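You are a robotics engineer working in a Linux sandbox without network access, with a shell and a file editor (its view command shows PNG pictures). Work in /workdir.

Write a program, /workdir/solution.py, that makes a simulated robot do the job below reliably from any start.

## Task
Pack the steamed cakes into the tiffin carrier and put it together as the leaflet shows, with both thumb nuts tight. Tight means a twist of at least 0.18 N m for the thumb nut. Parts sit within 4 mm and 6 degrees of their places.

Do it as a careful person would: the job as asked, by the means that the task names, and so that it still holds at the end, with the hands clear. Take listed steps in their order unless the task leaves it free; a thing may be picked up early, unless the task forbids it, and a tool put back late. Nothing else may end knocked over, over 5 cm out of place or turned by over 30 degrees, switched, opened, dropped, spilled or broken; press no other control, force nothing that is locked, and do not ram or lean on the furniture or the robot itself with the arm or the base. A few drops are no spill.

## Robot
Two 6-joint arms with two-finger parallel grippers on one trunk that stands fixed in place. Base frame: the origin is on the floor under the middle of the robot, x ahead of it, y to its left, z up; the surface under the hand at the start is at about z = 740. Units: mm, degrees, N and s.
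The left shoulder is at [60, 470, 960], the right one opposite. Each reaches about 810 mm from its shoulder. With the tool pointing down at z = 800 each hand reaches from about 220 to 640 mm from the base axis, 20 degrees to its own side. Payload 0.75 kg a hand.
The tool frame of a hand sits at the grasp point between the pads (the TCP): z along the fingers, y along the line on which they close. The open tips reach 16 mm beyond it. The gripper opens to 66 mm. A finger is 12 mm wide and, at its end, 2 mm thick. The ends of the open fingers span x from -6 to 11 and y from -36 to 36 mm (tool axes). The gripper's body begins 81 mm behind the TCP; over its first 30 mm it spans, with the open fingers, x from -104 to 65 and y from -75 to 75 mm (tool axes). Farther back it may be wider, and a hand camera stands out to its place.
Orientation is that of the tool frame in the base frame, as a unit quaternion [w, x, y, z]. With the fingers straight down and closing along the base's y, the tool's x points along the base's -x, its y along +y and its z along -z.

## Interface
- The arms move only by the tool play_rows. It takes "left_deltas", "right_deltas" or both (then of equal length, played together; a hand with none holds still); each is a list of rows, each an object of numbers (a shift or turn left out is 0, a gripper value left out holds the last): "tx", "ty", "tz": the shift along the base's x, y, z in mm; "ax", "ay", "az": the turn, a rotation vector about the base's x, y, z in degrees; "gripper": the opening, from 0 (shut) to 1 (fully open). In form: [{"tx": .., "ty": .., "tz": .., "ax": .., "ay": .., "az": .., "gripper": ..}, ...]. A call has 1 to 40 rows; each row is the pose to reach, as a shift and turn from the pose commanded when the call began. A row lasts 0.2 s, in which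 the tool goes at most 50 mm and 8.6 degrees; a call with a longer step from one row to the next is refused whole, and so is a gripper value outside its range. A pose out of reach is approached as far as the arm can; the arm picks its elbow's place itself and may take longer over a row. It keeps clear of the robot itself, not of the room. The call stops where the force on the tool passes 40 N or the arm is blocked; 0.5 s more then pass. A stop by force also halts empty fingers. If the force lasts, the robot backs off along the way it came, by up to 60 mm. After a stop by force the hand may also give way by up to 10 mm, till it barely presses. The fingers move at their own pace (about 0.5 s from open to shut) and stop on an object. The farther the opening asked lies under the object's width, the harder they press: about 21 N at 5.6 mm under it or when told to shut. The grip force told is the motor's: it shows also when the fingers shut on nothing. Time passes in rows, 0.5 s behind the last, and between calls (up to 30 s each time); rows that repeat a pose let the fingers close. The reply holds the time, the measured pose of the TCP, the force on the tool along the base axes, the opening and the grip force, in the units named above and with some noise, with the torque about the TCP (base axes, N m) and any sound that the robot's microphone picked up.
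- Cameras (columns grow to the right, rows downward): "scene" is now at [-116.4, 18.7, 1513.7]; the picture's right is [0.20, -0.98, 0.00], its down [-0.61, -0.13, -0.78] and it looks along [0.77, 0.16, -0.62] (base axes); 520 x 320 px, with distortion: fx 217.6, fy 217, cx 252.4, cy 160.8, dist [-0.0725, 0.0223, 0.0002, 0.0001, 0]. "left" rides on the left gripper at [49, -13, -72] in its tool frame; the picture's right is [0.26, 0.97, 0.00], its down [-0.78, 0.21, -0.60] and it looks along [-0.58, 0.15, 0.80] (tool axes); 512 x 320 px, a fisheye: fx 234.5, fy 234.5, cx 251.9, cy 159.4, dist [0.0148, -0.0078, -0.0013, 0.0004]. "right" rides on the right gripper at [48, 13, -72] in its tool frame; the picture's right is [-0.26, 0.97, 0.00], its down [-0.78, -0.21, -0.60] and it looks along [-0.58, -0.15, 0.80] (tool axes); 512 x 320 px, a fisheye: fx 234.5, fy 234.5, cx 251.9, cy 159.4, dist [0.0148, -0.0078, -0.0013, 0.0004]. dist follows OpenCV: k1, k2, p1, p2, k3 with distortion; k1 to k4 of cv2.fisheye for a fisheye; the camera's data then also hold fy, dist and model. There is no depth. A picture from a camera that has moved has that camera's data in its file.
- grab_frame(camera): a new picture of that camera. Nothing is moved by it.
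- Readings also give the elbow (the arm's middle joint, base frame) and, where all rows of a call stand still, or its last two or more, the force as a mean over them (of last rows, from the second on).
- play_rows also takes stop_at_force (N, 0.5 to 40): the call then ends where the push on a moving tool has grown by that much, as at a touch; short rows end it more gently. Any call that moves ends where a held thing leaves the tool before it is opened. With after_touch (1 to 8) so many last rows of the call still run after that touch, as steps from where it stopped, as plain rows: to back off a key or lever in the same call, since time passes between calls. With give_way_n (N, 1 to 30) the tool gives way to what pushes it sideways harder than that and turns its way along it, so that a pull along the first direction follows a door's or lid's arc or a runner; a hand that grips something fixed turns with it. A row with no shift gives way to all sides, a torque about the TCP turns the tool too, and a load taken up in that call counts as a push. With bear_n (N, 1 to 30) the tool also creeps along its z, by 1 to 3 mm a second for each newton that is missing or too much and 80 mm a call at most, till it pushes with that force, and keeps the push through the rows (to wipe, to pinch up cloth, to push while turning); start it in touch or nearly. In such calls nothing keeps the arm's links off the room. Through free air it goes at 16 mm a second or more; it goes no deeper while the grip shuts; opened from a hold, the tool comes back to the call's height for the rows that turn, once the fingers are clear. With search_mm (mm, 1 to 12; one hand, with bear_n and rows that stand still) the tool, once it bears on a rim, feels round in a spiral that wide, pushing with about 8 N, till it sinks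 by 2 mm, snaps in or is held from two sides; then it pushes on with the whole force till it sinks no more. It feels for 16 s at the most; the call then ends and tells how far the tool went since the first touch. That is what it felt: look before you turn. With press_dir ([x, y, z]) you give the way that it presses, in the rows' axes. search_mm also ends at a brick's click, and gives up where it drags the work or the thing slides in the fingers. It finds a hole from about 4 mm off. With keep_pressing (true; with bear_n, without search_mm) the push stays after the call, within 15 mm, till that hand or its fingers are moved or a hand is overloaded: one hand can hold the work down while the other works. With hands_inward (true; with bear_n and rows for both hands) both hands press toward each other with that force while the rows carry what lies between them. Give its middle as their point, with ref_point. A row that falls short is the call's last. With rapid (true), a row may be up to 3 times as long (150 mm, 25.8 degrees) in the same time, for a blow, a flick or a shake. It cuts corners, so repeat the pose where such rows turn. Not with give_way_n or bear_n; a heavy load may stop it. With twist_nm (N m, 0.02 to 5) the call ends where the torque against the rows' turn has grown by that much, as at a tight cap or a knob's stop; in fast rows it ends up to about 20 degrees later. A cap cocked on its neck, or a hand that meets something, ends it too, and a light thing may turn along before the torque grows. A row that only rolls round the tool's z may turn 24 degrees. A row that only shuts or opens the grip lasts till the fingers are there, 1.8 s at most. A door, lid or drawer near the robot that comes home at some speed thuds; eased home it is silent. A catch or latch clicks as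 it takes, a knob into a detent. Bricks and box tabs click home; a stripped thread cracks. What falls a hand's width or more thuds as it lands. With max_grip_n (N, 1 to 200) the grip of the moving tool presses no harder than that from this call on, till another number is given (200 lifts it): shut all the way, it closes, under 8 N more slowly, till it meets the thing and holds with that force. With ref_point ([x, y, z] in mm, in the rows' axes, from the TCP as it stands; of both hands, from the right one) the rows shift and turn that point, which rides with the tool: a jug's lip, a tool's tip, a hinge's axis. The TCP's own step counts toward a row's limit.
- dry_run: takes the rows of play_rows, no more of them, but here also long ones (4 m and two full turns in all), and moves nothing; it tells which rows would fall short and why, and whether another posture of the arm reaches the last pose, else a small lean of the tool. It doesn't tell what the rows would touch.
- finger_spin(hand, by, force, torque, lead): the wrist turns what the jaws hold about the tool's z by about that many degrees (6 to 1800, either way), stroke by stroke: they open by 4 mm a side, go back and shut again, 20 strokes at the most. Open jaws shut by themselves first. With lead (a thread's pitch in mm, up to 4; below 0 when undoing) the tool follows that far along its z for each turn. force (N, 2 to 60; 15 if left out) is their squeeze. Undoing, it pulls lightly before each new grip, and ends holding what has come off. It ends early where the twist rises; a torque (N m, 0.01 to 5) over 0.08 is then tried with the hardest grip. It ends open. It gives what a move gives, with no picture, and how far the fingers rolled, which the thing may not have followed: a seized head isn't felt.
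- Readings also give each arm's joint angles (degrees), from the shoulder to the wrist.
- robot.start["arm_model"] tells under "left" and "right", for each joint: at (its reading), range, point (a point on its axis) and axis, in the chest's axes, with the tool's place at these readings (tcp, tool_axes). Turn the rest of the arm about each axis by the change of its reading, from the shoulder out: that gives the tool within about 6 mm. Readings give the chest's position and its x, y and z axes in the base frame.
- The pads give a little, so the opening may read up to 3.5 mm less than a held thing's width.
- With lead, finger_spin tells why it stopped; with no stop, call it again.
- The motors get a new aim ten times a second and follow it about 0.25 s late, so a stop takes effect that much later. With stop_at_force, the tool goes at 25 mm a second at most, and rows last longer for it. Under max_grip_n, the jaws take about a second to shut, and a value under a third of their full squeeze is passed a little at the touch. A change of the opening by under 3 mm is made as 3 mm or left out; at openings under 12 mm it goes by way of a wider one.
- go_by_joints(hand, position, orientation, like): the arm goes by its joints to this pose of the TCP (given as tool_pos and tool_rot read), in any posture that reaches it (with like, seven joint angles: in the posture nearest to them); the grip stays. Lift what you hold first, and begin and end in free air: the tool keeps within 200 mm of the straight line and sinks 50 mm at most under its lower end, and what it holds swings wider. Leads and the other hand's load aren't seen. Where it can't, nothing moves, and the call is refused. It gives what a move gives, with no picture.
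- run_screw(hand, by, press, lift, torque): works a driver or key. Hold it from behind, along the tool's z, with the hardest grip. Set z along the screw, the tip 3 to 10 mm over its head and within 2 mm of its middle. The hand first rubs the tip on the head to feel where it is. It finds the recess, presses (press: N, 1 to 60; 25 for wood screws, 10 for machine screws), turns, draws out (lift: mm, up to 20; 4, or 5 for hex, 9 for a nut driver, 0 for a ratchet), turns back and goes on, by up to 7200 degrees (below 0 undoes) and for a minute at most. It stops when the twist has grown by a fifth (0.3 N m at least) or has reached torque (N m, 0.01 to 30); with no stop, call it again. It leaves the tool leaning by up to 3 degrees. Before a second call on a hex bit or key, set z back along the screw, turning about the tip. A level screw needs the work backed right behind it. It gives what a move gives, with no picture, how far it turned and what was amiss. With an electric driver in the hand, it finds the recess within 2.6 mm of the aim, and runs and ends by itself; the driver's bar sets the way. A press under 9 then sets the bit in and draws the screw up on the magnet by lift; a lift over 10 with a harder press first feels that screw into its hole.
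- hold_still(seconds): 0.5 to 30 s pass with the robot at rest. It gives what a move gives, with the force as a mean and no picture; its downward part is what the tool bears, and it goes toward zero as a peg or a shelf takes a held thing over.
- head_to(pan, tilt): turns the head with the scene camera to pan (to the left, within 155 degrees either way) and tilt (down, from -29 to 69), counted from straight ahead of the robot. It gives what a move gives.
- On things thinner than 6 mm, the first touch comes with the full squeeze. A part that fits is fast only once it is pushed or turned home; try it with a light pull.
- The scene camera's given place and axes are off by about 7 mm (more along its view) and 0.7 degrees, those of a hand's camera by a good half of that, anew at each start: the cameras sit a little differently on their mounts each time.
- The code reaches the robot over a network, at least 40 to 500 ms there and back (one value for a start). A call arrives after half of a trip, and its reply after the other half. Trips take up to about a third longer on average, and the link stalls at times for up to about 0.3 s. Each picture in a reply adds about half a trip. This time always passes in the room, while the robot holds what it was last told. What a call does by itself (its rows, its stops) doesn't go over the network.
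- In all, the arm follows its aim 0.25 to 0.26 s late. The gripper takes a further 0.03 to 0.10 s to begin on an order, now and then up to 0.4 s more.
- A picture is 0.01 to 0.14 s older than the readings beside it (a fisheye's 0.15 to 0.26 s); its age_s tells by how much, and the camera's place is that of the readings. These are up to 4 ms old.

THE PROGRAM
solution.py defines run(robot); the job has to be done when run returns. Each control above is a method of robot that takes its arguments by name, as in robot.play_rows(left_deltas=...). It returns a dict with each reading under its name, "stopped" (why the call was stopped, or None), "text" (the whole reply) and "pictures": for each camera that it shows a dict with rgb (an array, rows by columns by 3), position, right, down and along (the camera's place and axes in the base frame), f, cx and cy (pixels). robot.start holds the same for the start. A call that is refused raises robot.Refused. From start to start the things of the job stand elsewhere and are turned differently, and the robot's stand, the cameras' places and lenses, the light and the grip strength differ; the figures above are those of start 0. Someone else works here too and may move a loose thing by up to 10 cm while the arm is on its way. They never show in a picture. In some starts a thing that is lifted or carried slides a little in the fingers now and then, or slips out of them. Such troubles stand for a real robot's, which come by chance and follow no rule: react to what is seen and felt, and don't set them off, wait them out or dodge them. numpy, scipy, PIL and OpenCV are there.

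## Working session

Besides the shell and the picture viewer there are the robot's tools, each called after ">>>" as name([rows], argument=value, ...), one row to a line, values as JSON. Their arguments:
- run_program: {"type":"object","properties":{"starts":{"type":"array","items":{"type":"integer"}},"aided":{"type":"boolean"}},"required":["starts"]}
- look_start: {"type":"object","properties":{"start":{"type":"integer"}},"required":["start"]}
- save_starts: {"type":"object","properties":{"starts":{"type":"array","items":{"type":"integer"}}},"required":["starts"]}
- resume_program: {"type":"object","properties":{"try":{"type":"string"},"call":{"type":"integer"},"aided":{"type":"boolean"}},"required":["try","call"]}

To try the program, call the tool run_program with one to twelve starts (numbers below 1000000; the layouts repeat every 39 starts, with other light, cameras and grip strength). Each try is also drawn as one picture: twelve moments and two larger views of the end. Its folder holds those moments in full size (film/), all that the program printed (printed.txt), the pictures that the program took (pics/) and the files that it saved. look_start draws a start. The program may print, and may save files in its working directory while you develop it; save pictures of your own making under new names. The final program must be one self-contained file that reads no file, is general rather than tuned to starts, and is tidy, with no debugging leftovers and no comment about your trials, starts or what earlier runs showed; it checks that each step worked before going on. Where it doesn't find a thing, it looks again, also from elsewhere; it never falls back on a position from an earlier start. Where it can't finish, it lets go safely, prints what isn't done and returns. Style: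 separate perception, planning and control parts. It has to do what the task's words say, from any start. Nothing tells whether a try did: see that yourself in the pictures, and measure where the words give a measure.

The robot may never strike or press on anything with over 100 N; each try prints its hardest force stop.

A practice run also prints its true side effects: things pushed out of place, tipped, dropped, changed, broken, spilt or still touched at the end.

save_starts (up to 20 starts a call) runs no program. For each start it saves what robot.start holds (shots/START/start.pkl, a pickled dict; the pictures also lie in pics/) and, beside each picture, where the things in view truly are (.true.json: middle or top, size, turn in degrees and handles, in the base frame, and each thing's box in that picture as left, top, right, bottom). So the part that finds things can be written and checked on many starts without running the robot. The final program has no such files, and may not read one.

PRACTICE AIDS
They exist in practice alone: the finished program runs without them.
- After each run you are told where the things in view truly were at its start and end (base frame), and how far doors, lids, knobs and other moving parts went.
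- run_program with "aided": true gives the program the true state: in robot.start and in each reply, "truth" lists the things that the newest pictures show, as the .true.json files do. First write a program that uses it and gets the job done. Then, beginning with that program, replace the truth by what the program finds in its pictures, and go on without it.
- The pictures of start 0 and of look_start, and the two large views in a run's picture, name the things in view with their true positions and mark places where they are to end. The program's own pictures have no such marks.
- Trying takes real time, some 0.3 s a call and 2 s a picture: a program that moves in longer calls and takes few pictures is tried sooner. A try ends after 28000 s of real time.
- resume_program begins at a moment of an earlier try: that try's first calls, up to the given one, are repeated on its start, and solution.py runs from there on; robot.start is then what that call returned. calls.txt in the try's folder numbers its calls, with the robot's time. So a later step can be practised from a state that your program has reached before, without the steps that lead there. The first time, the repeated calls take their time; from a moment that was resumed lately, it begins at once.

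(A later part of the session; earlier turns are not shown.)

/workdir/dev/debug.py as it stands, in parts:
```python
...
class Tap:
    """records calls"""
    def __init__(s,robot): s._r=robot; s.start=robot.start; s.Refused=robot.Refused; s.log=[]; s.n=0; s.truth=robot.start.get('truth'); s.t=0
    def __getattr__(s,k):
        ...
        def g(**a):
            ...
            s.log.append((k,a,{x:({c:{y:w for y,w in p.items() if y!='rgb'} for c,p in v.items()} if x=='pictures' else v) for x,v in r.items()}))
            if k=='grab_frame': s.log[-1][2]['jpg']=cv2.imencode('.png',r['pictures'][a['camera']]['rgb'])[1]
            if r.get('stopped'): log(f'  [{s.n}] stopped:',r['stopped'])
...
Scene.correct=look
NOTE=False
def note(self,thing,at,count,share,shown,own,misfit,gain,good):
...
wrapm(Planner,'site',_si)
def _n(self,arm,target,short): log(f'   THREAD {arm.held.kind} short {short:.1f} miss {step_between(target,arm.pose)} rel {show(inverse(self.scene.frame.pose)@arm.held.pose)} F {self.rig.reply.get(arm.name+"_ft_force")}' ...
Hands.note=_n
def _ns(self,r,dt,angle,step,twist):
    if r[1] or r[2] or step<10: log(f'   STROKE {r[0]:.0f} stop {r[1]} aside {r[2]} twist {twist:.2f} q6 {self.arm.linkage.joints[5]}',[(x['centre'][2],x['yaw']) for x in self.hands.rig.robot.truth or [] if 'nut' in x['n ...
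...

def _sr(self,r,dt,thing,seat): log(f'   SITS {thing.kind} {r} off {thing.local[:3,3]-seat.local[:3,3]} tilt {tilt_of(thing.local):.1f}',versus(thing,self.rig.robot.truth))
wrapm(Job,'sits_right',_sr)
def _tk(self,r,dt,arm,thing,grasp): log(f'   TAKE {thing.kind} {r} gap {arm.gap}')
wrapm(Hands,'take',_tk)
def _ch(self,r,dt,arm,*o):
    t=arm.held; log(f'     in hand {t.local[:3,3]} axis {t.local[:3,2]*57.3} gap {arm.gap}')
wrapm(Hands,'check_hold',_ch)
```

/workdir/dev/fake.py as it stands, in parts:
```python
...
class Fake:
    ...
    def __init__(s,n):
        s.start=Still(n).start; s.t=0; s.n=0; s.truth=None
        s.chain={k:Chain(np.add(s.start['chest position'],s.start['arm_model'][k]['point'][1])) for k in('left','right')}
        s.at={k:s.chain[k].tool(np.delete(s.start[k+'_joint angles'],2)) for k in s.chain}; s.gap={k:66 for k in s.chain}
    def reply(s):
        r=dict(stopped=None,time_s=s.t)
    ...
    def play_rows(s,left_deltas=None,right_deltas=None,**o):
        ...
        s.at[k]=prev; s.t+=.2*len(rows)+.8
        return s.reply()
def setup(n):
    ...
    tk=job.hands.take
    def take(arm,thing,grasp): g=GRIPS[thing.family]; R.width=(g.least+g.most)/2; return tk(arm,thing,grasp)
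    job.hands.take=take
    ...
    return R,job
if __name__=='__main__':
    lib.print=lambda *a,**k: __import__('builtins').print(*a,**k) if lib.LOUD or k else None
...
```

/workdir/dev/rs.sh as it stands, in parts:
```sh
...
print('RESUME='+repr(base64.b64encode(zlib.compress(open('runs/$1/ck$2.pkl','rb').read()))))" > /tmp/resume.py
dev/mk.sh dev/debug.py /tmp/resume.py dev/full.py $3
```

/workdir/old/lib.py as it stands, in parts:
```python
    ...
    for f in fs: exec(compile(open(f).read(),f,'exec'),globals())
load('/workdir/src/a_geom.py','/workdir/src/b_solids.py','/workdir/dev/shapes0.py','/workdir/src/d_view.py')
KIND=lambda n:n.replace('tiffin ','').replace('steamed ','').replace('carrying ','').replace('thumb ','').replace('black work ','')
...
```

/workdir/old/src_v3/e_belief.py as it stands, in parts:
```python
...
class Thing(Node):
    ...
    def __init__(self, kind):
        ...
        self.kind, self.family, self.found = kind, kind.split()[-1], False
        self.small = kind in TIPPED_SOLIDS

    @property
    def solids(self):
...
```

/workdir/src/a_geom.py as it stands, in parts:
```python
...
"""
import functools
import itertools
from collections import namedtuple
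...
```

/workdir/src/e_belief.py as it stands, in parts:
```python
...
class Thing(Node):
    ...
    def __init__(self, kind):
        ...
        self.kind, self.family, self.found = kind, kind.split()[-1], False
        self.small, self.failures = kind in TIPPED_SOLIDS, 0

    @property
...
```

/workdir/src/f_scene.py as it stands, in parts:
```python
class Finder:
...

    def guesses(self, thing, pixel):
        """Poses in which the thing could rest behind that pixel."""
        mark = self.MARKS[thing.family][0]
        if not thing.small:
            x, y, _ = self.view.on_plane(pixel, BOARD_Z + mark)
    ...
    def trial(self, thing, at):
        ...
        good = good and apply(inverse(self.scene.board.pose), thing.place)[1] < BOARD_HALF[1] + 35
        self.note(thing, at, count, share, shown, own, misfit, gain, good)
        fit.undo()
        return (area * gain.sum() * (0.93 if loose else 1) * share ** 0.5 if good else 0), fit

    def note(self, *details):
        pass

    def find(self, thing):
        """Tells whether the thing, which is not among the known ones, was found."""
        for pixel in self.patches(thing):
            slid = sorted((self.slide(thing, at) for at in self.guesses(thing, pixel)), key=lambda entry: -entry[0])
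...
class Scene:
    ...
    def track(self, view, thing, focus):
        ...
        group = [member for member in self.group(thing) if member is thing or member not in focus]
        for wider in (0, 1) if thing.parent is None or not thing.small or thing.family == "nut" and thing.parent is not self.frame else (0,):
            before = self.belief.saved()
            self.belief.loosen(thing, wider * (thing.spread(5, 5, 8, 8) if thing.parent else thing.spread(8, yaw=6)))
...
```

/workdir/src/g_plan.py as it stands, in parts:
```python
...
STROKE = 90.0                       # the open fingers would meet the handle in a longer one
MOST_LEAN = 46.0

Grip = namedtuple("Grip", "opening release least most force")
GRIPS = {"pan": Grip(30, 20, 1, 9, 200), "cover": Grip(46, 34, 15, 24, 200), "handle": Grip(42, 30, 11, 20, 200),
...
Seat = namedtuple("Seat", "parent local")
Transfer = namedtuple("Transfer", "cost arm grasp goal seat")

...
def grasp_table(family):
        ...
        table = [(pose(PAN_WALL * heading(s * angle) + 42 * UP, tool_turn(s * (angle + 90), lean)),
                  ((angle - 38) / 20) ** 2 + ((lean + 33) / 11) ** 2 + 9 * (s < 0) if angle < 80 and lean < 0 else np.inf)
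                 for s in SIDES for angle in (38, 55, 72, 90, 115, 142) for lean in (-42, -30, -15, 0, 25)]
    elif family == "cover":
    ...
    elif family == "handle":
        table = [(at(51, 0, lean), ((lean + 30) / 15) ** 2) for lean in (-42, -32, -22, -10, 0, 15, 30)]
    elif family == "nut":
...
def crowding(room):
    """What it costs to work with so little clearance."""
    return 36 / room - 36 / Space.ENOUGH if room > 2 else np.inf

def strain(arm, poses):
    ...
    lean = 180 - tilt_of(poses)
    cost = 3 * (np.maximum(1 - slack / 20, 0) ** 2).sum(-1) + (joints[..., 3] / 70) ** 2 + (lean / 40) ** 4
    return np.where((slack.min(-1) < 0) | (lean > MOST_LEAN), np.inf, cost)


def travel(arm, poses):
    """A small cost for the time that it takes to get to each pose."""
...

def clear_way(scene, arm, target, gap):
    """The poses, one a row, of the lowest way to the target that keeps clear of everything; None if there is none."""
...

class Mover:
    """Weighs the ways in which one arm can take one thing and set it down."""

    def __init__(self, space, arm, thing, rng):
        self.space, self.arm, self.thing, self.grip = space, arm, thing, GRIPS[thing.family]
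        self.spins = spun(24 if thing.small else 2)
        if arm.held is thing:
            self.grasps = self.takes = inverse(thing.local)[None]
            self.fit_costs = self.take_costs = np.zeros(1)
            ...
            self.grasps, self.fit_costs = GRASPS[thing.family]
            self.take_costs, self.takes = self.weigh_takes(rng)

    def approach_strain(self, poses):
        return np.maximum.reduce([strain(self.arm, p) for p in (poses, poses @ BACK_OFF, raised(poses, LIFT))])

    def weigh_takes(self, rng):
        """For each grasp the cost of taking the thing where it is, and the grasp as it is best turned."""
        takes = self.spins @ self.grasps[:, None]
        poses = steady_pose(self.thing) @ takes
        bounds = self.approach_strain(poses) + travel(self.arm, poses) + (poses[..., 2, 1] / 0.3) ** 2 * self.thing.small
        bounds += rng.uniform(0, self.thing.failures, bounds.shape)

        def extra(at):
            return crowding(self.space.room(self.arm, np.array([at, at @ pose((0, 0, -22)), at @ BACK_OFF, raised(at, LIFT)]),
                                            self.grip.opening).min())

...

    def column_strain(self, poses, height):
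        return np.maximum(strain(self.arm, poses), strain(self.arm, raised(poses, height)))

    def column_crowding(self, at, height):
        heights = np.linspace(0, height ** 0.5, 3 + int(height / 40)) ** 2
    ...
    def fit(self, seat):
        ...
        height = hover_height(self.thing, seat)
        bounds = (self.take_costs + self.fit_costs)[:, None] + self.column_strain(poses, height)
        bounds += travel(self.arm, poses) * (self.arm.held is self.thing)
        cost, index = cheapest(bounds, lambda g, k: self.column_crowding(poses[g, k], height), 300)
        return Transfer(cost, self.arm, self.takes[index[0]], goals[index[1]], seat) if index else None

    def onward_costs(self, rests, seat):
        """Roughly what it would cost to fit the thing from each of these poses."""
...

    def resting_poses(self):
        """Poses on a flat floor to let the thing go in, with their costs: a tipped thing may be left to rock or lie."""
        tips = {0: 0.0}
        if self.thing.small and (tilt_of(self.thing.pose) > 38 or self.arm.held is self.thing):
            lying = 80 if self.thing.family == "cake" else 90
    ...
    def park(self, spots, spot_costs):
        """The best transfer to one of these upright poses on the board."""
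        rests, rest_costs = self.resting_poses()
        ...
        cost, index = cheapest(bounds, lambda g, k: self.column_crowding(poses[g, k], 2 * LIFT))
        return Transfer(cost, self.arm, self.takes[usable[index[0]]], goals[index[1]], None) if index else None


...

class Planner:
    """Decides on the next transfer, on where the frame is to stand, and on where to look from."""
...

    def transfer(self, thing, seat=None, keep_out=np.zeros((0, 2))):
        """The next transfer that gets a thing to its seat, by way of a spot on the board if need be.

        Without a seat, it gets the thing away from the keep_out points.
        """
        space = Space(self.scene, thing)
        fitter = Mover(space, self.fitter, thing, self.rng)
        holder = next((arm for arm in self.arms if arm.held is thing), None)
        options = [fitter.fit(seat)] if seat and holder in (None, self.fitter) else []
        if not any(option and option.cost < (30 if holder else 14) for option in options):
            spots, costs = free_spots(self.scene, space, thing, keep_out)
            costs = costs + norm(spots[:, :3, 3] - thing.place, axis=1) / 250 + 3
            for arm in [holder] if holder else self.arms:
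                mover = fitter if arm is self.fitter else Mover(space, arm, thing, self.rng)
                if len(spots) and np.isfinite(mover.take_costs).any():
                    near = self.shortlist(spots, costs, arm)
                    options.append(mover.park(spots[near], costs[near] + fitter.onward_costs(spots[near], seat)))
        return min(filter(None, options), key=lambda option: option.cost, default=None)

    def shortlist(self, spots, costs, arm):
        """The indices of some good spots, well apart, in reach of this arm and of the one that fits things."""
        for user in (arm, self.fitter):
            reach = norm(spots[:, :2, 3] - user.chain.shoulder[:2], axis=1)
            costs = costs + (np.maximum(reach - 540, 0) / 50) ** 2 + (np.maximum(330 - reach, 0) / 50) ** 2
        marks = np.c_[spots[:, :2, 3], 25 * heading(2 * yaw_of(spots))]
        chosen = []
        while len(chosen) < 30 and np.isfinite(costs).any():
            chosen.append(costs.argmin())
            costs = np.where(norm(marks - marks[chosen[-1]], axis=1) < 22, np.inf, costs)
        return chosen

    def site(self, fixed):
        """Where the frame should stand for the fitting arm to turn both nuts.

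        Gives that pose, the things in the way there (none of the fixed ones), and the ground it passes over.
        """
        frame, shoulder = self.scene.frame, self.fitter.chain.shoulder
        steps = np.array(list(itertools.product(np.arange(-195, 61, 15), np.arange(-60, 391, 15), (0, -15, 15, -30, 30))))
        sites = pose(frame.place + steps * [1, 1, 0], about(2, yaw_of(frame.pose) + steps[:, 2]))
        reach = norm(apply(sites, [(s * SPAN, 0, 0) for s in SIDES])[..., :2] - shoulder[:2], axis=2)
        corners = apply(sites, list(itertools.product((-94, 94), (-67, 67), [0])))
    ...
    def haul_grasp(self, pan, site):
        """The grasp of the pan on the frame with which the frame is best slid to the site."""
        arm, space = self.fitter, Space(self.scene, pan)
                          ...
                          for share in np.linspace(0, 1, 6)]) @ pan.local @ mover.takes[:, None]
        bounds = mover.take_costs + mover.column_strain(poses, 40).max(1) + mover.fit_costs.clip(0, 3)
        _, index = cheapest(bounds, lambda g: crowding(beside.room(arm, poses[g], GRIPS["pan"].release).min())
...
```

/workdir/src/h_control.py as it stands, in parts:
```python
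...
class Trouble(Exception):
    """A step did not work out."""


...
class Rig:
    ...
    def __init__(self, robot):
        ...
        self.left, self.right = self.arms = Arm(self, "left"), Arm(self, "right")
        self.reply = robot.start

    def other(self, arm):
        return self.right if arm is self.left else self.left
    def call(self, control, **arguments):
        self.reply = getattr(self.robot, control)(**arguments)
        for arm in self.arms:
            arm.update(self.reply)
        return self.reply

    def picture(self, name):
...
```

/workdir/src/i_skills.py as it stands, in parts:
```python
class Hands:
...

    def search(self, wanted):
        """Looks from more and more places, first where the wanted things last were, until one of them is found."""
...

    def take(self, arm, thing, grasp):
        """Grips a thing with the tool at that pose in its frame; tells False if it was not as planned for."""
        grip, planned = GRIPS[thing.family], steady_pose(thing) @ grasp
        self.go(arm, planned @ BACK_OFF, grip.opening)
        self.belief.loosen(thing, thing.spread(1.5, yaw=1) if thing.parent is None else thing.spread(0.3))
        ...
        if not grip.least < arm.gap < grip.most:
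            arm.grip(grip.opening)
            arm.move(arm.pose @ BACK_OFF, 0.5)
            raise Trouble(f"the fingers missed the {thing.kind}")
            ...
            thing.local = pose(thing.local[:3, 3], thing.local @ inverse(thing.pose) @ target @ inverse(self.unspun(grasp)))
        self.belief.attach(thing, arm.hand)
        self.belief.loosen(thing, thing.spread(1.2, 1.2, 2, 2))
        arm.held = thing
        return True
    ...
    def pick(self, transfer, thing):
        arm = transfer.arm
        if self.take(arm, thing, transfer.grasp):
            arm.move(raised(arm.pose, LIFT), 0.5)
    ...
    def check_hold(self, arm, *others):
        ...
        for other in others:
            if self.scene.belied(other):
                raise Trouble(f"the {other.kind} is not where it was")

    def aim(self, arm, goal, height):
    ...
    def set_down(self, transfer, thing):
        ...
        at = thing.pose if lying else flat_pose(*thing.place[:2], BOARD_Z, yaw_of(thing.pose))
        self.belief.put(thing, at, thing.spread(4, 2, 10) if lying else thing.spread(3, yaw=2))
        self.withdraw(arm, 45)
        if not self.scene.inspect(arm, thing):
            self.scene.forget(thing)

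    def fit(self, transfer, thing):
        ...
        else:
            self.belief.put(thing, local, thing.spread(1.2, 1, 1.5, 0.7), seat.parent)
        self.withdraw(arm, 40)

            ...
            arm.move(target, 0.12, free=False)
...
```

```bash
cd /workdir && python3 - <<'EOF'
p='src/g_plan.py'; s=open(p).read()
a=s.index('def clear_way('); b=s.index('class Mover:')
s=s[:a]+'''def detour(chain, ends, height, swerve):
    """Joint angles along a way between two poses: up to a height, over with a swerve at its middle, and down."""
    rises = np.maximum(height - ends[:, 2, 3], 0)
    up, down = (chain.joints(raised(end, np.linspace(0, rise, int(rise / 15) + 1 + (rise > 0)))) for end, rise in zip(ends, rises))
    middle = (up[-1] + down[-1]) / 2
    bump = wrap(chain.joints(shifted(chain.tool(middle), swerve)) - middle) if norm(swerve) else np.zeros(6)
    count = int(((np.abs(up[-1] - down[-1]) + 3 * np.abs(bump)) / [2, 2, 3, 5, 5, 8]).max()) + 2
    over = np.linspace(up[-1], down[-1], count) + np.outer(np.sin(np.linspace(0, np.pi, count)), bump)
    joints = np.vstack([up[:-1], over, down[-2::-1]])
    return joints.clip(np.minimum(chain.LOW, joints[[0, -1]].min(0)), np.maximum(chain.HIGH, joints[[0, -1]].max(0)))


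def clear_way(scene, arm, target, gap):
    """The poses, one a row, of the lowest way to the target that keeps clear of everything; None if there is none."""
    space, chain, ends = Space(scene, arm.held), arm.chain, np.array([arm.pose, target])
    heights = [0, *np.arange(ends[:, 2, 3].min() + 30, 1110, 30)]
    swerves = [(0, 0, 0), (-70, 0, 0), (-140, 0, 0), (-70, 0, 70), (-210, 0, 0), (-100, 100, 0), (-100, -100, 0)]
    best = -np.inf, None, None
    for swerve, height in itertools.product(swerves, heights):
        joints = detour(chain, ends, height, swerve)
        poses = chain.tool(joints)
        room, (shifts, turns) = space.room(arm, poses, gap, arm.held), step_sizes(poses)
        gone = np.r_[0, np.cumsum(shifts + turns)]
        wanted = np.minimum(np.minimum(room[0] + 0.08 * gone, room[-1] + 0.08 * (gone[-1] - gone)), 22) - 3
        spare = (room - wanted).min()
        if spare > best[0] + 0.5:
            speeds = np.clip(1.5 * np.minimum(room[1:], room[:-1]), 12, 36)
            best = spare, joints, np.r_[0, np.cumsum(np.maximum(shifts / speeds, turns / 6.5) + 1e-6)]
        if spare >= 0 or best[0] > -5 and height == heights[-1]:
            break
    spare, joints, rows = best
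    if spare < -12:
        return None
    return chain.tool(np.column_stack([np.interp(rows[-1] * easing(rows[-1]), rows, angles) for angles in joints.T]))


'''+s[b:]

# Mover: works for a thing imagined elsewhere; the handle may be taken askew
s=s.replace('''    """Weighs the ways in which one arm can take one thing and set it down."""

    def __init__(self, space, arm, thing, rng):
        self.space, self.arm, self.thing, self.grip = space, arm, thing, GRIPS[thing.family]
        self.spins = spun(24 if thing.small else 2)
        if arm.held is thing:
''','''    """Weighs the ways in which one arm can take one thing, where it is or from another pose, and set it down."""

    def __init__(self, space, arm, thing, rng, origin=None):
        self.space, self.arm, self.thing, self.grip = space, arm, thing, GRIPS[thing.family]
        self.spins = spun(24 if thing.small else 2)
        self.holding = arm.held is thing and origin is None
        if self.holding:
''')
s=s.replace("self.take_costs, self.takes = self.weigh_takes(rng)","self.take_costs, self.takes = self.weigh_takes(steady_pose(thing) if origin is None else origin, rng)")
s=s.replace('''    def weigh_takes(self, rng):
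        """For each grasp the cost of taking the thing where it is, and the grasp as it is best turned."""
        takes = self.spins @ self.grasps[:, None]
        poses = steady_pose(self.thing) @ takes
        bounds = self.approach_strain(poses) + travel(self.arm, poses) + (poses[..., 2, 1] / 0.3) ** 2 * self.thing.small
''','''    def weigh_takes(self, origin, rng):
        """For each grasp the cost of taking the thing, and the grasp as it is best turned.

        The handle may also be taken askew, since it swings into line as the fingers shut.
        """
        turns = self.spins
        if self.thing.family == "handle":
            turns = (HANDLE_GRIP @ pose(rotation=about(0, [0, -10, 10, -20, 20])) @ inverse(HANDLE_GRIP) @ turns[:, None]).reshape(-1, 4, 4)
        takes = turns @ self.grasps[:, None]
        poses = origin @ takes
        bounds = self.approach_strain(poses) + travel(self.arm, poses) + (poses[..., 2, 1] / (0.3 if self.thing.small else 0.13)) ** 2
''')
s=s.replace("(self.arm.held is self.thing)","self.holding").replace("or self.arm.held is self.thing)","or self.holding)")
s=s.replace("MOST_LEAN = 46.0\n","MOST_LEAN = 46.0\nHANDLE_GRIP = pose(51 * UP)\n")
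s=s.replace("table = [(at(51, 0, lean),","table = [(at(HANDLE_GRIP[2, 3], 0, lean),")

a=s.index('    def transfer(self'); b=s.index('    def site(self')
s=s[:a]+'''    def transfer(self, thing, seat=None, keep_out=np.zeros((0, 2))):
        """The next transfer that gets a thing to its seat, by way of a spot on the board if need be.

        Without a seat, it gets the thing away from the keep_out points.
        """
        space = Space(self.scene, thing)
        holder = next((arm for arm in self.arms if arm.held is thing), None)
        movers = [Mover(space, arm, thing, self.rng) for arm in self.arms if holder in (None, arm)]
        direct = movers[0].fit(seat) if seat and movers[0].arm is self.fitter else None
        if direct and direct.cost < (30 if holder else 14):
            return direct
        movers = [mover for mover in movers if np.isfinite(mover.take_costs).any()]
        spots, costs = free_spots(self.scene, space, thing, keep_out)
        costs = costs + norm(spots[:, :3, 3] - thing.place, axis=1) / 250 + 3
        for rest in thing.rests:
            costs += 8 * (norm(spot_marks(spots) - spot_marks(rest[None]), axis=1) < 25)
        for count in (30, 150) if len(spots) else ():
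            options = [self.stopover(mover, spots[near], costs[near], seat)
                       for mover in movers for near in [self.shortlist(spots, costs, mover.arm, count)]]
            if any(options):
                return min(filter(None, options + [direct]), key=lambda option: option.cost)
        return direct

    def shortlist(self, spots, costs, arm, count):
        """The indices of some good spots, well apart, in reach of this arm and of the one that fits things."""
        for user in (arm, self.fitter):
            reach = norm(spots[:, :2, 3] - user.chain.shoulder[:2], axis=1)
            costs = costs + (np.maximum(reach - 540, 0) / 50) ** 2 + (np.maximum(330 - reach, 0) / 50) ** 2
        marks, chosen = spot_marks(spots), []
        while len(chosen) < count and np.isfinite(costs).any():
            chosen.append(costs.argmin())
            costs = np.where(norm(marks - marks[chosen[-1]], axis=1) < 22, np.inf, costs)
        return chosen

    def stopover(self, mover, spots, costs, seat):
        """The best transfer to one of the spots, counting what it costs to go on from there."""
        detoured = 25 + np.abs(norm(spots[:, :2, 3] - self.fitter.chain.shoulder[:2], axis=1) - 450) / 10
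        onward, checked = np.minimum(onward_costs(self.fitter, mover.thing, spots, seat), detoured), set()
        while True:
            option, k = mover.park(spots, costs + onward)
            if option is None or k in checked or len(checked) == 12:
                return option
            checked.add(k)
            fitter = Mover(mover.space, self.fitter, mover.thing, self.rng, spots[k])
            further = fitter.fit(seat) if seat else Transfer(min(fitter.take_costs + fitter.fit_costs), *[None] * 4)
            onward[k] = np.clip(further.cost - 5 if further else np.inf, onward[k], detoured[k])

'''+s[b:]

a=s.index('    def onward_costs(self'); b=s.index('    def resting_poses')
s=s[:a]+s[b:]
a=s.index('    def approach_strain(self'); b=s.index('    def weigh_takes')
s=s[:a]+s[b:]
a=s.index('    def column_strain(self'); b=s.index('    def column_crowding')
s=s[:a]+s[b:]
s=s.replace("self.approach_strain(","approach_strain(self.arm, ").replace("self.column_strain(","column_strain(self.arm, ").replace("mover.column_strain(","column_strain(arm, ")
s=s.replace('''def travel(arm, poses):''','''def approach_strain(arm, poses):
    return np.maximum.reduce([strain(arm, p) for p in (poses, poses @ BACK_OFF, raised(poses, LIFT))])


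def column_strain(arm, poses, height):
    return np.maximum(strain(arm, poses), strain(arm, raised(poses, height)))


def onward_costs(arm, thing, spots, seat):
    """What it would cost at least to fit the thing from each of these poses, if nothing stood in the way."""
    (grasps, costs), spins = GRASPS[thing.family], spun(12 if thing.small else 2)
    if seat is not None:
        costs = costs + column_strain(arm, seat.parent.pose @ seat.local @ spins @ grasps[:, None], hover_height(thing, seat)).min(1)
    usable = np.isfinite(costs)
    return (approach_strain(arm, spots[:, None, None] @ (spins[:, None] @ grasps[usable])) + costs[usable]).min((1, 2), initial=np.inf)


def travel(arm, poses):''')
s=s.replace('''        """The best transfer to one of these upright poses on the board."""''','''        """The best transfer to one of these upright poses on the board, and that pose's index."""''')
s=s.replace('''        return Transfer(cost, self.arm, self.takes[usable[index[0]]], goals[index[1]], None) if index else None
''','''        if index is None:
            return None, None
        return Transfer(cost, self.arm, self.takes[usable[index[0]]], goals[index[1]], None), index[1] * len(spots) // len(goals)
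''')
s=s.replace('''class Planner:''','''def spot_marks(spots):
    """Points that lie the farther apart the more the upright poses differ."""
    return np.c_[spots[:, :2, 3], 25 * heading(2 * yaw_of(spots))]


class Planner:''')
open(p,'w').write(s)

p='src/e_belief.py'; s=open(p).read()
s=s.replace("        self.small, self.failures = kind in TIPPED_SOLIDS, 0\n","        self.small = kind in TIPPED_SOLIDS\n        self.failures, self.rests = 0, []   # how often a move of it went wrong, and where it was parked upright\n")
open(p,'w').write(s)

p='src/i_skills.py'; s=open(p).read()
s=s.replace('''        self.belief.attach(thing, arm.hand)
        self.belief.loosen(thing, thing.spread(1.2, 1.2, 2, 2))
''','''        if thing.family == "handle":
            askew = np.degrees(np.arctan(grasp[2, 1] / grasp[1, 1]))
            thing.local = thing.local @ HANDLE_GRIP @ pose(rotation=about(0, askew)) @ inverse(HANDLE_GRIP)
        self.belief.attach(thing, arm.hand)
        self.belief.loosen(thing, thing.spread(1.2, 1.2, 2, 2))
''')
s=s.replace('''        self.belief.put(thing, at, thing.spread(4, 2, 10) if lying else thing.spread(3, yaw=2))
''','''        self.belief.put(thing, at, thing.spread(4, 2, 10) if lying else thing.spread(3, yaw=2))
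        if not lying:
            thing.rests.append(pose(thing.place) if thing.small else at)
''')
open(p,'w').write(s)
EOF
cd dev && (OMP_NUM_THREADS=1 timeout 570 python3 fake.py $(seq 0 2 38) > /tmp/f0.txt 2>&1 & OMP_NUM_THREADS=1 timeout 570 python3 fake.py $(seq 1 2 38) > /tmp/f1.txt 2>&1; wait); sort -n /tmp/f0.txt /tmp/f1.txt | cut -c1-210
```

```text
0 ok robot 663s cpu 12s haul(15,210,0) reach527 gc/r:11 yp/r:10 bc/r:10
1 ok robot 817s cpu 64s han/l:6 nut/l:8 haul(-120,45,0) reach526 gc/l:37 gc/l:10 gc/r:16 yp/r:29 yp/l:14 bc/r:15 pc/r:15
2 ok robot 658s cpu 16s haul(30,225,0) reach526 gc/r:8 yp/r:7 bc/r:7 pc/r:7
3 ok robot 686s cpu 16s haul(15,195,0) reach528 gc/r:11 yp/r:11 bc/r:9 pc/r:10
4 ok robot 610s cpu 26s haul(-30,15,0) reach523 gc/r:10 bc/r:10
5 ok robot 683s cpu 21s haul(-30,195,0) reach527 gc/r:8 yp/r:10 bc/r:7 pc/r:7 nut/l:8
6 ok robot 724s cpu 25s han/l:6 haul(-75,30,-30) reach533 gc/r:16 yp/r:28 bc/r:13 nut/l:8
7 ok robot 667s cpu 17s haul(0,75,0) reach525 gc/r:11 yp/r:8 bc/r:8 pc/r:8
8 FAIL screw a thumb nut on: too many tries robot 883s cpu 24s pc/l:6 haul(30,330,0) haul(-15,0,-0) reach570 gc/r:11 yp/r:15 bc/r:8 pc/r:9 nut/l:32 nut/l:31 nut/l:32 nut/l:33 nut/l:33 nut/l:33 nut/l:34 nut/l:33
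9 ok robot 734s cpu 26s nut/l:8 haul(-30,240,0) reach525 gc/l:8 gc/r:10 yp/r:27 bc/r:9 pc/r:9
10 ok robot 677s cpu 16s haul(30,180,0) reach525 gc/r:7 yp/r:8 bc/r:6 pc/r:6
11 ok robot 615s cpu 14s haul(-15,165,0) reach533 gc/r:9 bc/r:9
12 ok robot 599s cpu 21s haul(0,135,0) reach526 gc/r:10 bc/r:9
13 ok robot 696s cpu 18s haul(15,150,0) reach525 gc/r:9 yp/r:8 bc/r:7 pc:19 pc/r:8
14 ok robot 574s cpu 30s reach512 gc/r:8 bc/r:7
15 ok robot 658s cpu 26s haul(0,75,0) reach525 gc/r:10 yp/r:7 bc/r:7 nut/l:10
16 ok robot 762s cpu 22s pp/l:7 han/l:8 haul(-105,120,0) reach521 gc/r:11 yp/r:13 bc/r:9 pc/r:9 nut/l:9
17 ok robot 781s cpu 32s han/l:6 haul(-90,60,-30) reach523 gc/r:14 yp/r:20 bc/r:11 pc/r:10 nut/l:8
18 ok robot 718s cpu 23s haul(-15,240,0) reach524 gc/r:9 yp/r:10 bc/l:7 bc/r:8 pc/r:8 nut/l:8
19 ok robot 685s cpu 19s haul(-30,45,0) reach525 gc/r:9 yp/r:9 bc/r:8 pc/r:7 nut/l:9
20 ok robot 733s cpu 15s gp/l:11 haul(-15,240,-15) reach537 gc/r:11 yp/r:9 bc/r:9 pc/r:9
21 ok robot 608s cpu 32s haul(0,45,0) reach525 gc/r:8 bc/r:8
22 ok robot 697s cpu 14s pp/l:9 haul(-30,240,0) reach534 gc/r:12 yp/r:24 bc/r:11 pc/r:11
23 ok robot 687s cpu 15s haul(-15,240,0) reach524 gc/r:10 yp/r:9 bc/l:12 bc/r:9 pc/r:8
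24 ok robot 714s cpu 29s han/l:6 haul(-90,15,0) reach539 gc/r:15 bc/r:13 pc/r:10 nut/l:13 nut/l:9
25 ok robot 693s cpu 15s pp/l:11 haul(-15,255,0) reach537 gc/r:13 yp/r:27 bc/r:11 pc/r:11
26 ok robot 711s cpu 16s haul(15,195,-15) reach539 gc/r:10 yp/r:10 bc/l:7 bc/r:10 pc/r:9
27 ok robot 685s cpu 21s haul(30,180,0) reach524 gc/r:9 yp/r:8 bc/r:8 pc:19 pc/r:7
28 ok robot 651s cpu 20s haul(0,135,0) reach526 gc/r:12 bc/r:11 nut/l:13
29 ok robot 628s cpu 17s han/l:6 haul(-90,15,0) reach529 gc/r:11 bc/r:11 nut/l:8
30 ok robot 730s cpu 48s haul(0,75,0) reach525 gc/l:8 gc/r:11 yp/r:8 bc/r:8 pc/r:8 nut/l:13
31 ok robot 772s cpu 31s pp/l:8 han/l:7 haul(-120,105,0) reach520 gc/r:11 yp/r:13 bc/r:10 pc/r:10 nut/l:14
32 ok robot 680s cpu 13s haul(0,225,0) reach534 gc/r:9 yp/r:11 bc/r:7 pc/r:7
33 ok robot 734s cpu 24s han/l:6 nut/l:8 haul(-135,15,-15) reach530 gc/r:15 yp/l:12 bc/r:15 pc/r:10
34 FAIL put the yellow pan on the frame: no hand can move the yellow pan robot 234s cpu 13s han/l:6 nut/l:8 haul(-120,15,-15) reach527 gc/r:14
35 ok robot 634s cpu 11s haul(15,150,-15) reach528 gc/r:10 yp:12 bc/r:9 pc/r:8
36 ok robot 702s cpu 20s han/l:6 haul(-30,150,30) reach524 gc/r:9 yp/r:8 bc/r:8 pc/r:7
37 ok robot 697s cpu 15s pp/l:9 haul(-15,285,0) reach531 gc/r:15 yp/r:25 bc/r:13 pc/r:13
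38 ok robot 686s cpu 12s haul(-15,225,0) reach530 gc/r:9 yp/r:9 bc/r:7 pc/r:10
```

```bash
cd /workdir/dev && cat > map.py <<'EOF'
from fake import *
def draw(job,title):
    im=np.full((330,620,3),255,np.uint8); P=lambda p:(int(380-p[1]*.55+60),int(460-p[0]*.55))
    sc=job.scene; c=apply(sc.board.pose,[(-420,-160,0),(420,-160,0),(420,160,0),(-420,160,0)]); cv2.polylines(im,[np.array([P(p) for p in c])],True,(0,0,0))
    col={'green':(0,160,0),'yellow':(0,200,220),'pink':(200,120,255),'brown':(30,60,120)}
    for t in sc.things[2:]:
        for p in apply(t.pose,coarse_skin(t.kind)): cv2.circle(im,P(p),1,col.get(t.kind.split()[0],(90,90,90)),-1)
    for r in(525,640): cv2.circle(im,P([60,470]),int(r*.55),(255,0,0))
    cv2.circle(im,P([60,-470]),int(700*.55),(0,0,255)); cv2.putText(im,title,(5,15),0,.5,(0,0,0))
    return im
if __name__=='__main__':
    ims=[]
    for n in map(int,sys.argv[1:]):
        R,job=setup(n); ims.append(draw(job,f'{n} start'))
        try:
            for words,step in job.steps():
                step()
                if words.startswith('bring'): break
        except Trouble as e: print(e)
        ims.append(draw(job,'sited'))
    sheet(ims,2)
EOF
OMP_NUM_THREADS=1 python3 map.py 8 34 1
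```

```text
(no output)
```

View /workdir/v/a.png

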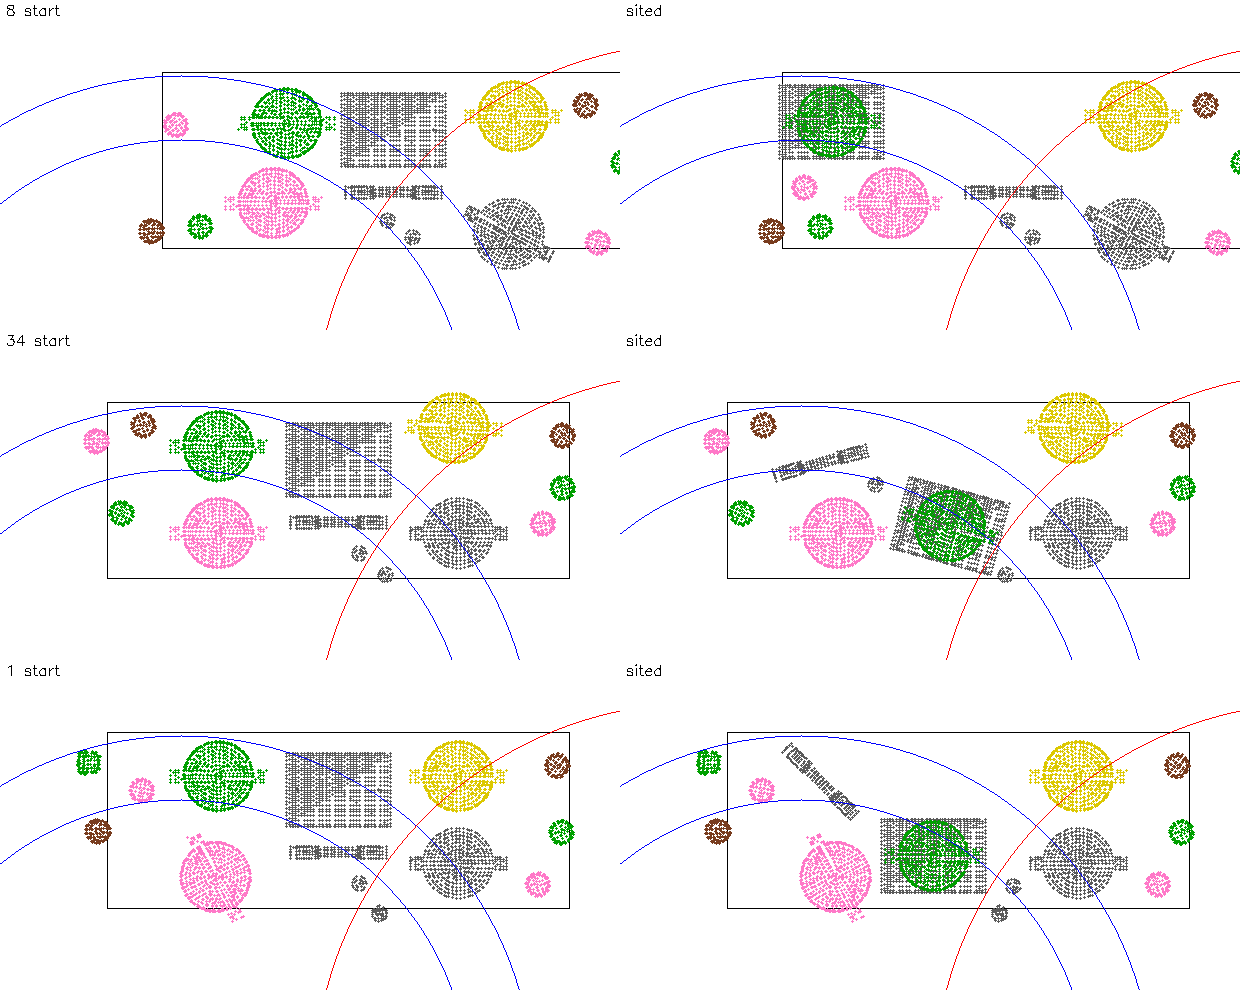

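```bash
cd /workdir && python3 - <<'EOF'
def sub(s,a,b,n=1):
    assert s.count(a)>=1,a
    return s.replace(a,b) if n==0 else s.replace(a,b,n)
p='src/g_plan.py'; s=open(p).read()
s=sub(s,"MOST_LEAN = 46.0","MOST_LEAN = 56.0")
s=sub(s,"for lean in (-42, -30, -15, 0, 25)]","for lean in (-54, -42, -30, -15, 0, 25)]")
s=sub(s,"if angle < 80 and lean < 0 else np.inf)","if angle < 80 and -50 < lean < 0 else np.inf)")
s=sub(s,"(lean / 40) ** 4\n","(lean / 40) ** 4 + np.maximum(lean - 46, 0) / 2\n")
s=sub(s,"return 36 / room - 36 / Space.ENOUGH if room > 2 else np.inf","return 36 / room - 36 / Space.ENOUGH if room > 2 else 60 - 10 * room if room > -3 else np.inf")
s=sub(s,'Transfer = namedtuple("Transfer", "cost arm grasp goal seat")','Transfer = namedtuple("Transfer", "cost arm grasp opening goal seat")')
s=sub(s,"        self.holding = arm.held is thing and origin is None\n","""        self.holding = arm.held is thing and origin is None
        self.opening = self.grip.release + 4 if thing.place[2] > BOARD_Z + 10 and origin is None else self.grip.opening
""")
s=sub(s,"                                            self.grip.opening).min())","                                            self.opening).min())")
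s=sub(s,"self.takes[index[0]], goals[index[1]], seat)","self.takes[index[0]], self.opening, goals[index[1]], seat)")
s=sub(s,"        return Transfer(cost, self.arm, self.takes[usable[index[0]]], goals[index[1]], None), index[1] * len(spots) // len(goals)",
"        transfer = Transfer(cost, self.arm, self.takes[usable[index[0]]], self.opening, goals[index[1]], None)\n        return transfer, index[1] * len(spots) // len(goals)")
s=sub(s,"""            further = fitter.fit(seat) if seat else Transfer(min(fitter.take_costs + fitter.fit_costs), *[None] * 4)
            onward[k] = np.clip(further.cost - 5 if further else np.inf, onward[k], detoured[k])
""","""            cost = getattr(fitter.fit(seat), "cost", np.inf) if seat else min(fitter.take_costs + fitter.fit_costs)
            onward[k] = np.clip(cost - 5, onward[k], detoured[k])
""")
s=sub(s,"    heights = [0, *np.arange(ends[:, 2, 3].min() + 30, 1110, 30)]\n","    heights = np.arange(max(ends[:, 2, 3].min(), 1000 if scene.missing else 0), 1110, 30)\n")
s=sub(s,"heights = np.arange(max(ends[:, 2, 3].min(), 1000 if scene.missing else 0), 1110, 30)","heights = np.arange(np.clip(ends[:, 2, 3].min(), 1000 if scene.missing else 0, 1100), 1110, 30)")
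s=sub(s,'''        """The grasp of the pan on the frame with which the frame is best slid to the site."""''','''        """The grasp of the pan on the frame with which the frame is best slid to the site, or None."""''')
open(p,'w').write(s)

p='src/f_scene.py'; s=open(p).read()
s=sub(s,"        self.note(thing, at, count, share, shown, own, misfit, gain, good)\n","")
s=sub(s,"    def note(self, *details):\n        pass\n\n","")
s=sub(s,'''    def guesses(self, thing, pixel):
        """Poses in which the thing could rest behind that pixel."""
        mark = self.MARKS[thing.family][0]
''','''    def lead(self, thing):
        """What shows best of a thing and its riders."""
        broad = [rider for rider in self.scene.group(thing) if rider.family in ("pan", "cover")]
        return max(broad, key=lambda rider: rider.place[2], default=thing)

    def guesses(self, thing, pixel):
        """Poses in which the thing could rest behind that pixel."""
        lead = self.lead(thing)
        mark = self.MARKS[lead.family][0] + lead.place[2] - thing.place[2]
''')
s=sub(s,"for pixel in self.patches(thing):","for pixel in self.patches(self.lead(thing)):")
s=sub(s,'''        for wider in (0, 1) if thing.parent is None or not thing.small or thing.family == "nut" and thing.parent is not self.frame else (0,):
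''','''        easily_mistaken = thing.parent is not None and (thing.family == "cake" or thing.small and thing.parent is self.frame)
        for wider in (0,) if easily_mistaken else (0, 1):
''')
open(p,'w').write(s)

p='src/i_skills.py'; s=open(p).read()
a=s.index('    def search(self'); b=s.index('    def take(self')
s=s[:a]+'''    def search(self, thing):
        """Looks from more and more places until the thing is found, first where it last was."""
        grid = itertools.product((-450, -300, -150, 0, 150, 300, 450), (-110, 100), [0])
        points, last = apply(self.scene.board.pose, list(grid)), thing.place
        if last.any():
            below = np.r_[last[:2], BOARD_Z]
            points = [last if last[2] < BOARD_Z + ROD_TOP else below, below, *sorted(points, key=lambda point: norm(point - last))]
        for whim, arms in ((1, [arm for arm in self.rig.arms if arm.held is None]), (5, self.rig.arms)):
            for point in points:
                if not thing.found:
                    self.view(point, whim=whim, arms=arms)
        if not thing.found:
            raise Lost(f"a {thing.kind} is nowhere to be seen")

'''+s[b:]
s=sub(s,"    def take(self, arm, thing, grasp):","    def take(self, arm, thing, grasp, opening):")
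s=sub(s,"self.go(arm, planned @ BACK_OFF, grip.opening)","self.go(arm, planned @ BACK_OFF, opening)")
s=sub(s,"            arm.grip(grip.opening)\n            arm.move(arm.pose @ BACK_OFF, 0.5)","            arm.grip(opening)\n            arm.move(arm.pose @ BACK_OFF, 0.5)")
s=sub(s,"if self.take(arm, thing, transfer.grasp):","if self.take(arm, thing, transfer.grasp, transfer.opening):")
s=sub(s,"if not self.take(arm, pan, grasp):",'if not self.take(arm, pan, grasp, GRIPS["pan"].opening):')
s=sub(s,'''            if self.scene.belied(other):
                raise Trouble''','''            if self.scene.belied(other):
                self.scene.forget(other)
                raise Trouble''')
s=sub(s,"            short = arm.pose[2, 3] - target[2, 3]\n","")
s=sub(s,"            self.note(arm, aim(entry - depth), short)\n","")
s=sub(s,"    def note(self, *details):\n        pass\n\n","")
s=sub(s,'''            self.belief.put(thing, local, thing.spread(1.2, 1, 1.5, 0.7), seat.parent)
        self.withdraw''','''            self.belief.put(thing, local, thing.spread(2, 1.5, 4) if thing.small else thing.spread(1.2, 1, 1.5, 0.7), seat.parent)
        self.withdraw''')
a=s.index('    def recover(self'); b=s.index('class Nutting')
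s=s[:a]+'''    def recover(self):
        """After a trouble: notes what has left the fingers, and opens those again."""
        for arm in self.rig.arms:
            thing = arm.held
            if thing is not None:
                arm.grip(0, GRIPS[thing.family].force)
                if arm.gap < GRIPS[thing.family].least:
                    arm.held = None
                    self.scene.forget(thing)
                    arm.grip(GRIPS[thing.family].release)

    def leave(self, arm):
        """Sets down whatever the hand still holds, and takes it out of the way."""
        for _ in range(3):
            with contextlib.suppress(*self.rig.troubles):
                self.recover()
                transfer = arm.held and self.planner.transfer(arm.held)
                if transfer:
                    self.set_down(transfer, arm.held)
                if arm.held is None:
                    self.rest(arm)
                    return


'''+s[b:]
s=sub(s,'''        for thing in self.scene.missing:
            self.hands.search([thing])

''','''        self.find_missing()

    def find_missing(self):
        for thing in self.scene.missing:
            self.hands.search(thing)

''')
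a=s.index('    def persist(self'); b=s.index('    def tighten(self, seats')
s=s[:a]+'''    def persist(self, attempt, tries):
        """Repeats an attempt until it tells that the step is done."""
        last = "too many tries"
        for _ in range(tries):
            try:
                self.find_missing()
                if attempt():
                    return
            except self.rig.troubles as trouble:
                if str(trouble) != last:
                    print(f"Trying again: {trouble}.")
                last = str(trouble)
                self.hands.recover()
        raise Trouble(last)

    def advance(self, thing, seat=None, keep_out=np.zeros((0, 2))):
        """Picks the thing up, or puts it down if it is in hand."""
        try:
            transfer = self.planner.transfer(thing, seat, keep_out)
            if transfer is None:
                self.hands.view(thing.place, thing, whim=5)
                raise Trouble(f"no hand can move the {thing.kind}")
            if transfer.arm.held is None:
                self.hands.pick(transfer, thing)
            elif transfer.seat is None:
                self.hands.set_down(transfer, thing)
            else:
                self.hands.fit(transfer, thing)
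        except Trouble:
            thing.failures += 1
            raise

    def install(self, kind, seat):
        """Gets a thing of that kind into a seat: the one in hand, or else the one nearest to the fitting arm."""
        def attempt():
            thing = min((thing for thing in self.scene.stock if thing.kind == kind and thing not in self.fitted),
                        key=lambda thing: (thing.parent is None, not is_seated(thing, seat, 40, 180),
                                           norm(thing.place - self.rig.left.chain.shoulder)))
            if thing.parent is None and is_seated(thing, seat):
                self.rig.belief.attach(thing, seat.parent)
            elif thing.parent is not seat.parent:
                self.advance(thing, seat)
                return False
            elif kind != "nut":
                self.check_seat(thing, seat)
            if kind == "nut":
                with Nutting(self.hands, thing, seat) as nutting:
                    nutting.run_down()
            self.fitted.append(thing)
            return True

        self.persist(attempt, 30)

    def check_seat(self, thing, seat):
        frame, arm = self.scene.frame, self.rig.left
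        shown = self.scene.look(arm, frame, thing) or self.hands.view(thing.place, frame, thing, arms=[arm])
        if shown and is_seated(thing, seat):
            return
        if shown and not thing.small:
            self.rig.belief.attach(thing, None)
        else:
            self.scene.forget(thing)
        raise Trouble(f"the {thing.kind} does not sit right")

'''+s[b:]
s=sub(s,"class Job:",'''def is_seated(thing, seat, within=3.5, tilt=5.5):
    local = inverse(seat.parent.pose @ seat.local) @ thing.pose
    return norm(local[:3, 3]) < within and tilt_of(local) < tilt


class Job:''')
s=sub(s,"            self.hands.haul(pan, self.site)\n","            self.hands.haul(pan, self.site)\n            fixed.clear()\n")
a=s.index('    def finish(self')
s=s[:a]+'''    def finish(self):
        for arm in self.rig.arms:
            self.hands.leave(arm)


def run(robot):
    job = Job(robot)
    steps = list(job.steps())
    for index, (words, step) in enumerate(steps):
        try:
            step()
        except (Lost, *job.rig.troubles) as trouble:
            print(f"Stopped: {trouble}. Not done: " + "; ".join(words for words, _ in steps[index:]) + ".")
            break
    else:
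        print("The carrier is packed and put together, and both thumb nuts are tight.")
    job.finish()
'''
open(p,'w').write(s)

p='src/h_control.py'; s=open(p).read()
s=sub(s,'''    """A step did not work out."""
''','''    """A step did not work out, and may be tried again."""


class Lost(Exception):
    """A thing is not to be found."""
''')
s=sub(s,"        self.reply = robot.start\n\n","        self.troubles = Trouble, robot.Refused\n\n")
s=sub(s,'''        self.reply = getattr(self.robot, control)(**arguments)
        for arm in self.arms:
            arm.update(self.reply)
        return self.reply
''','''        reply = getattr(self.robot, control)(**arguments)
        for arm in self.arms:
            arm.update(reply)
        return reply
''')
open(p,'w').write(s)
p='src/a_geom.py'; s=open(p).read()
s=sub(s,"import functools\n","import contextlib\nimport functools\n")
open(p,'w').write(s)

p='dev/debug.py'; s=open(p).read()
a=s.index('NOTE=False'); b=s.index('HIST=[]'); s=s[:a]+s[b:]
a=s.index('def _n(self'); b=s.index('def _ns('); s=s[:a]+"wrapm(Hands,'thread',lambda self,r,dt,arm,*a: log('   THREADED'))\n"+s[b:]
s=sub(s,"def _sr(self,r,dt,thing,seat): log(f'   SITS {thing.kind} {r} off","def _sr(self,r,dt,thing,seat): log(f'   SITS {thing.kind} off")
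s=sub(s,"wrapm(Job,'sits_right',_sr)","wrapm(Job,'check_seat',_sr)")
s=sub(s,"def _tk(self,r,dt,arm,thing,grasp):","def _tk(self,r,dt,arm,thing,grasp,opening):")
s=sub(s,"axis {t.local[:3,2]*57.3} gap {arm.gap}')","axis {t.local[:3,2]*57.3} gap {arm.gap}'+(f' rel {show(inverse(self.scene.frame.pose)@t.pose)} F {self.rig.robot.reply.get(arm.name+\"_ft_force\")}' if o else ''))")
s=sub(s,"            if k=='grab_frame': s.log","            if k!='grab_frame': s.reply=r\n            if k=='grab_frame': s.log")
s=sub(s,"s.log=[]; s.n=0;","s.log=[]; s.reply={}; s.n=0;")
open(p,'w').write(s)
p='dev/fake.py'; s=open(p).read()
s=sub(s,"def take(arm,thing,grasp): g=GRIPS[thing.family]; R.width=(g.least+g.most)/2; return tk(arm,thing,grasp)","def take(arm,thing,*a): g=GRIPS[thing.family]; R.width=(g.least+g.most)/2; return tk(arm,thing,*a)")
s=sub(s,"s.truth=None","s.truth=None; s.reply={}")
s=s.replace("def reply(s):","def answer(s):").replace("return s.reply()","return s.answer()")
open(p,'w').write(s)
EOF
cd dev && (OMP_NUM_THREADS=1 timeout 570 python3 fake.py 8 6 22 9 13 > /tmp/f0.txt 2>&1 & OMP_NUM_THREADS=1 timeout 570 python3 fake.py 34 1 14 24 > /tmp/f1.txt 2>&1; wait); sort -n /tmp/f0.txt /tmp/f1.txt | cut -c1-210
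```

```text
1 ok robot 799s cpu 44s han/l:6 nut/l:8 haul(-120,45,0) reach526 gc/l:15 gc/r:16 yp/r:29 yp/l:14 bc/r:15 pc/r:15
6 ok robot 725s cpu 26s han/l:6 haul(-75,30,-30) reach533 gc/r:16 yp/r:28 bc/r:13 nut/l:9
8 ok robot 762s cpu 18s pc/l:6 haul(30,330,0) pp/l:7 haul(-60,-60,-15) reach533 gc/r:10 yp/r:22 bc/r:8 pc/r:9
9 ok robot 734s cpu 24s nut/l:8 haul(-30,240,0) reach525 gc/l:8 gc/r:10 yp/r:27 bc/r:9 pc/r:9
13 ok robot 696s cpu 16s haul(15,150,0) reach525 gc/r:9 yp/r:8 bc/r:7 pc/r:8
14 ok robot 574s cpu 27s reach512 gc/r:8 bc/r:7
22 ok robot 697s cpu 13s pp/l:9 haul(-30,240,0) reach534 gc/r:12 yp/r:24 bc/r:11 pc/r:11
24 ok robot 714s cpu 28s han/l:6 haul(-90,15,0) reach539 gc/r:15 bc/r:13 pc/r:10 nut/l:13 nut/l:9
34 ok robot 781s cpu 34s han/l:6 nut/l:8 haul(-120,15,-15) reach527 gc/r:14 yp/r:69 bc/r:14 pc/r:13 nut/l:9 nut/l:8
```

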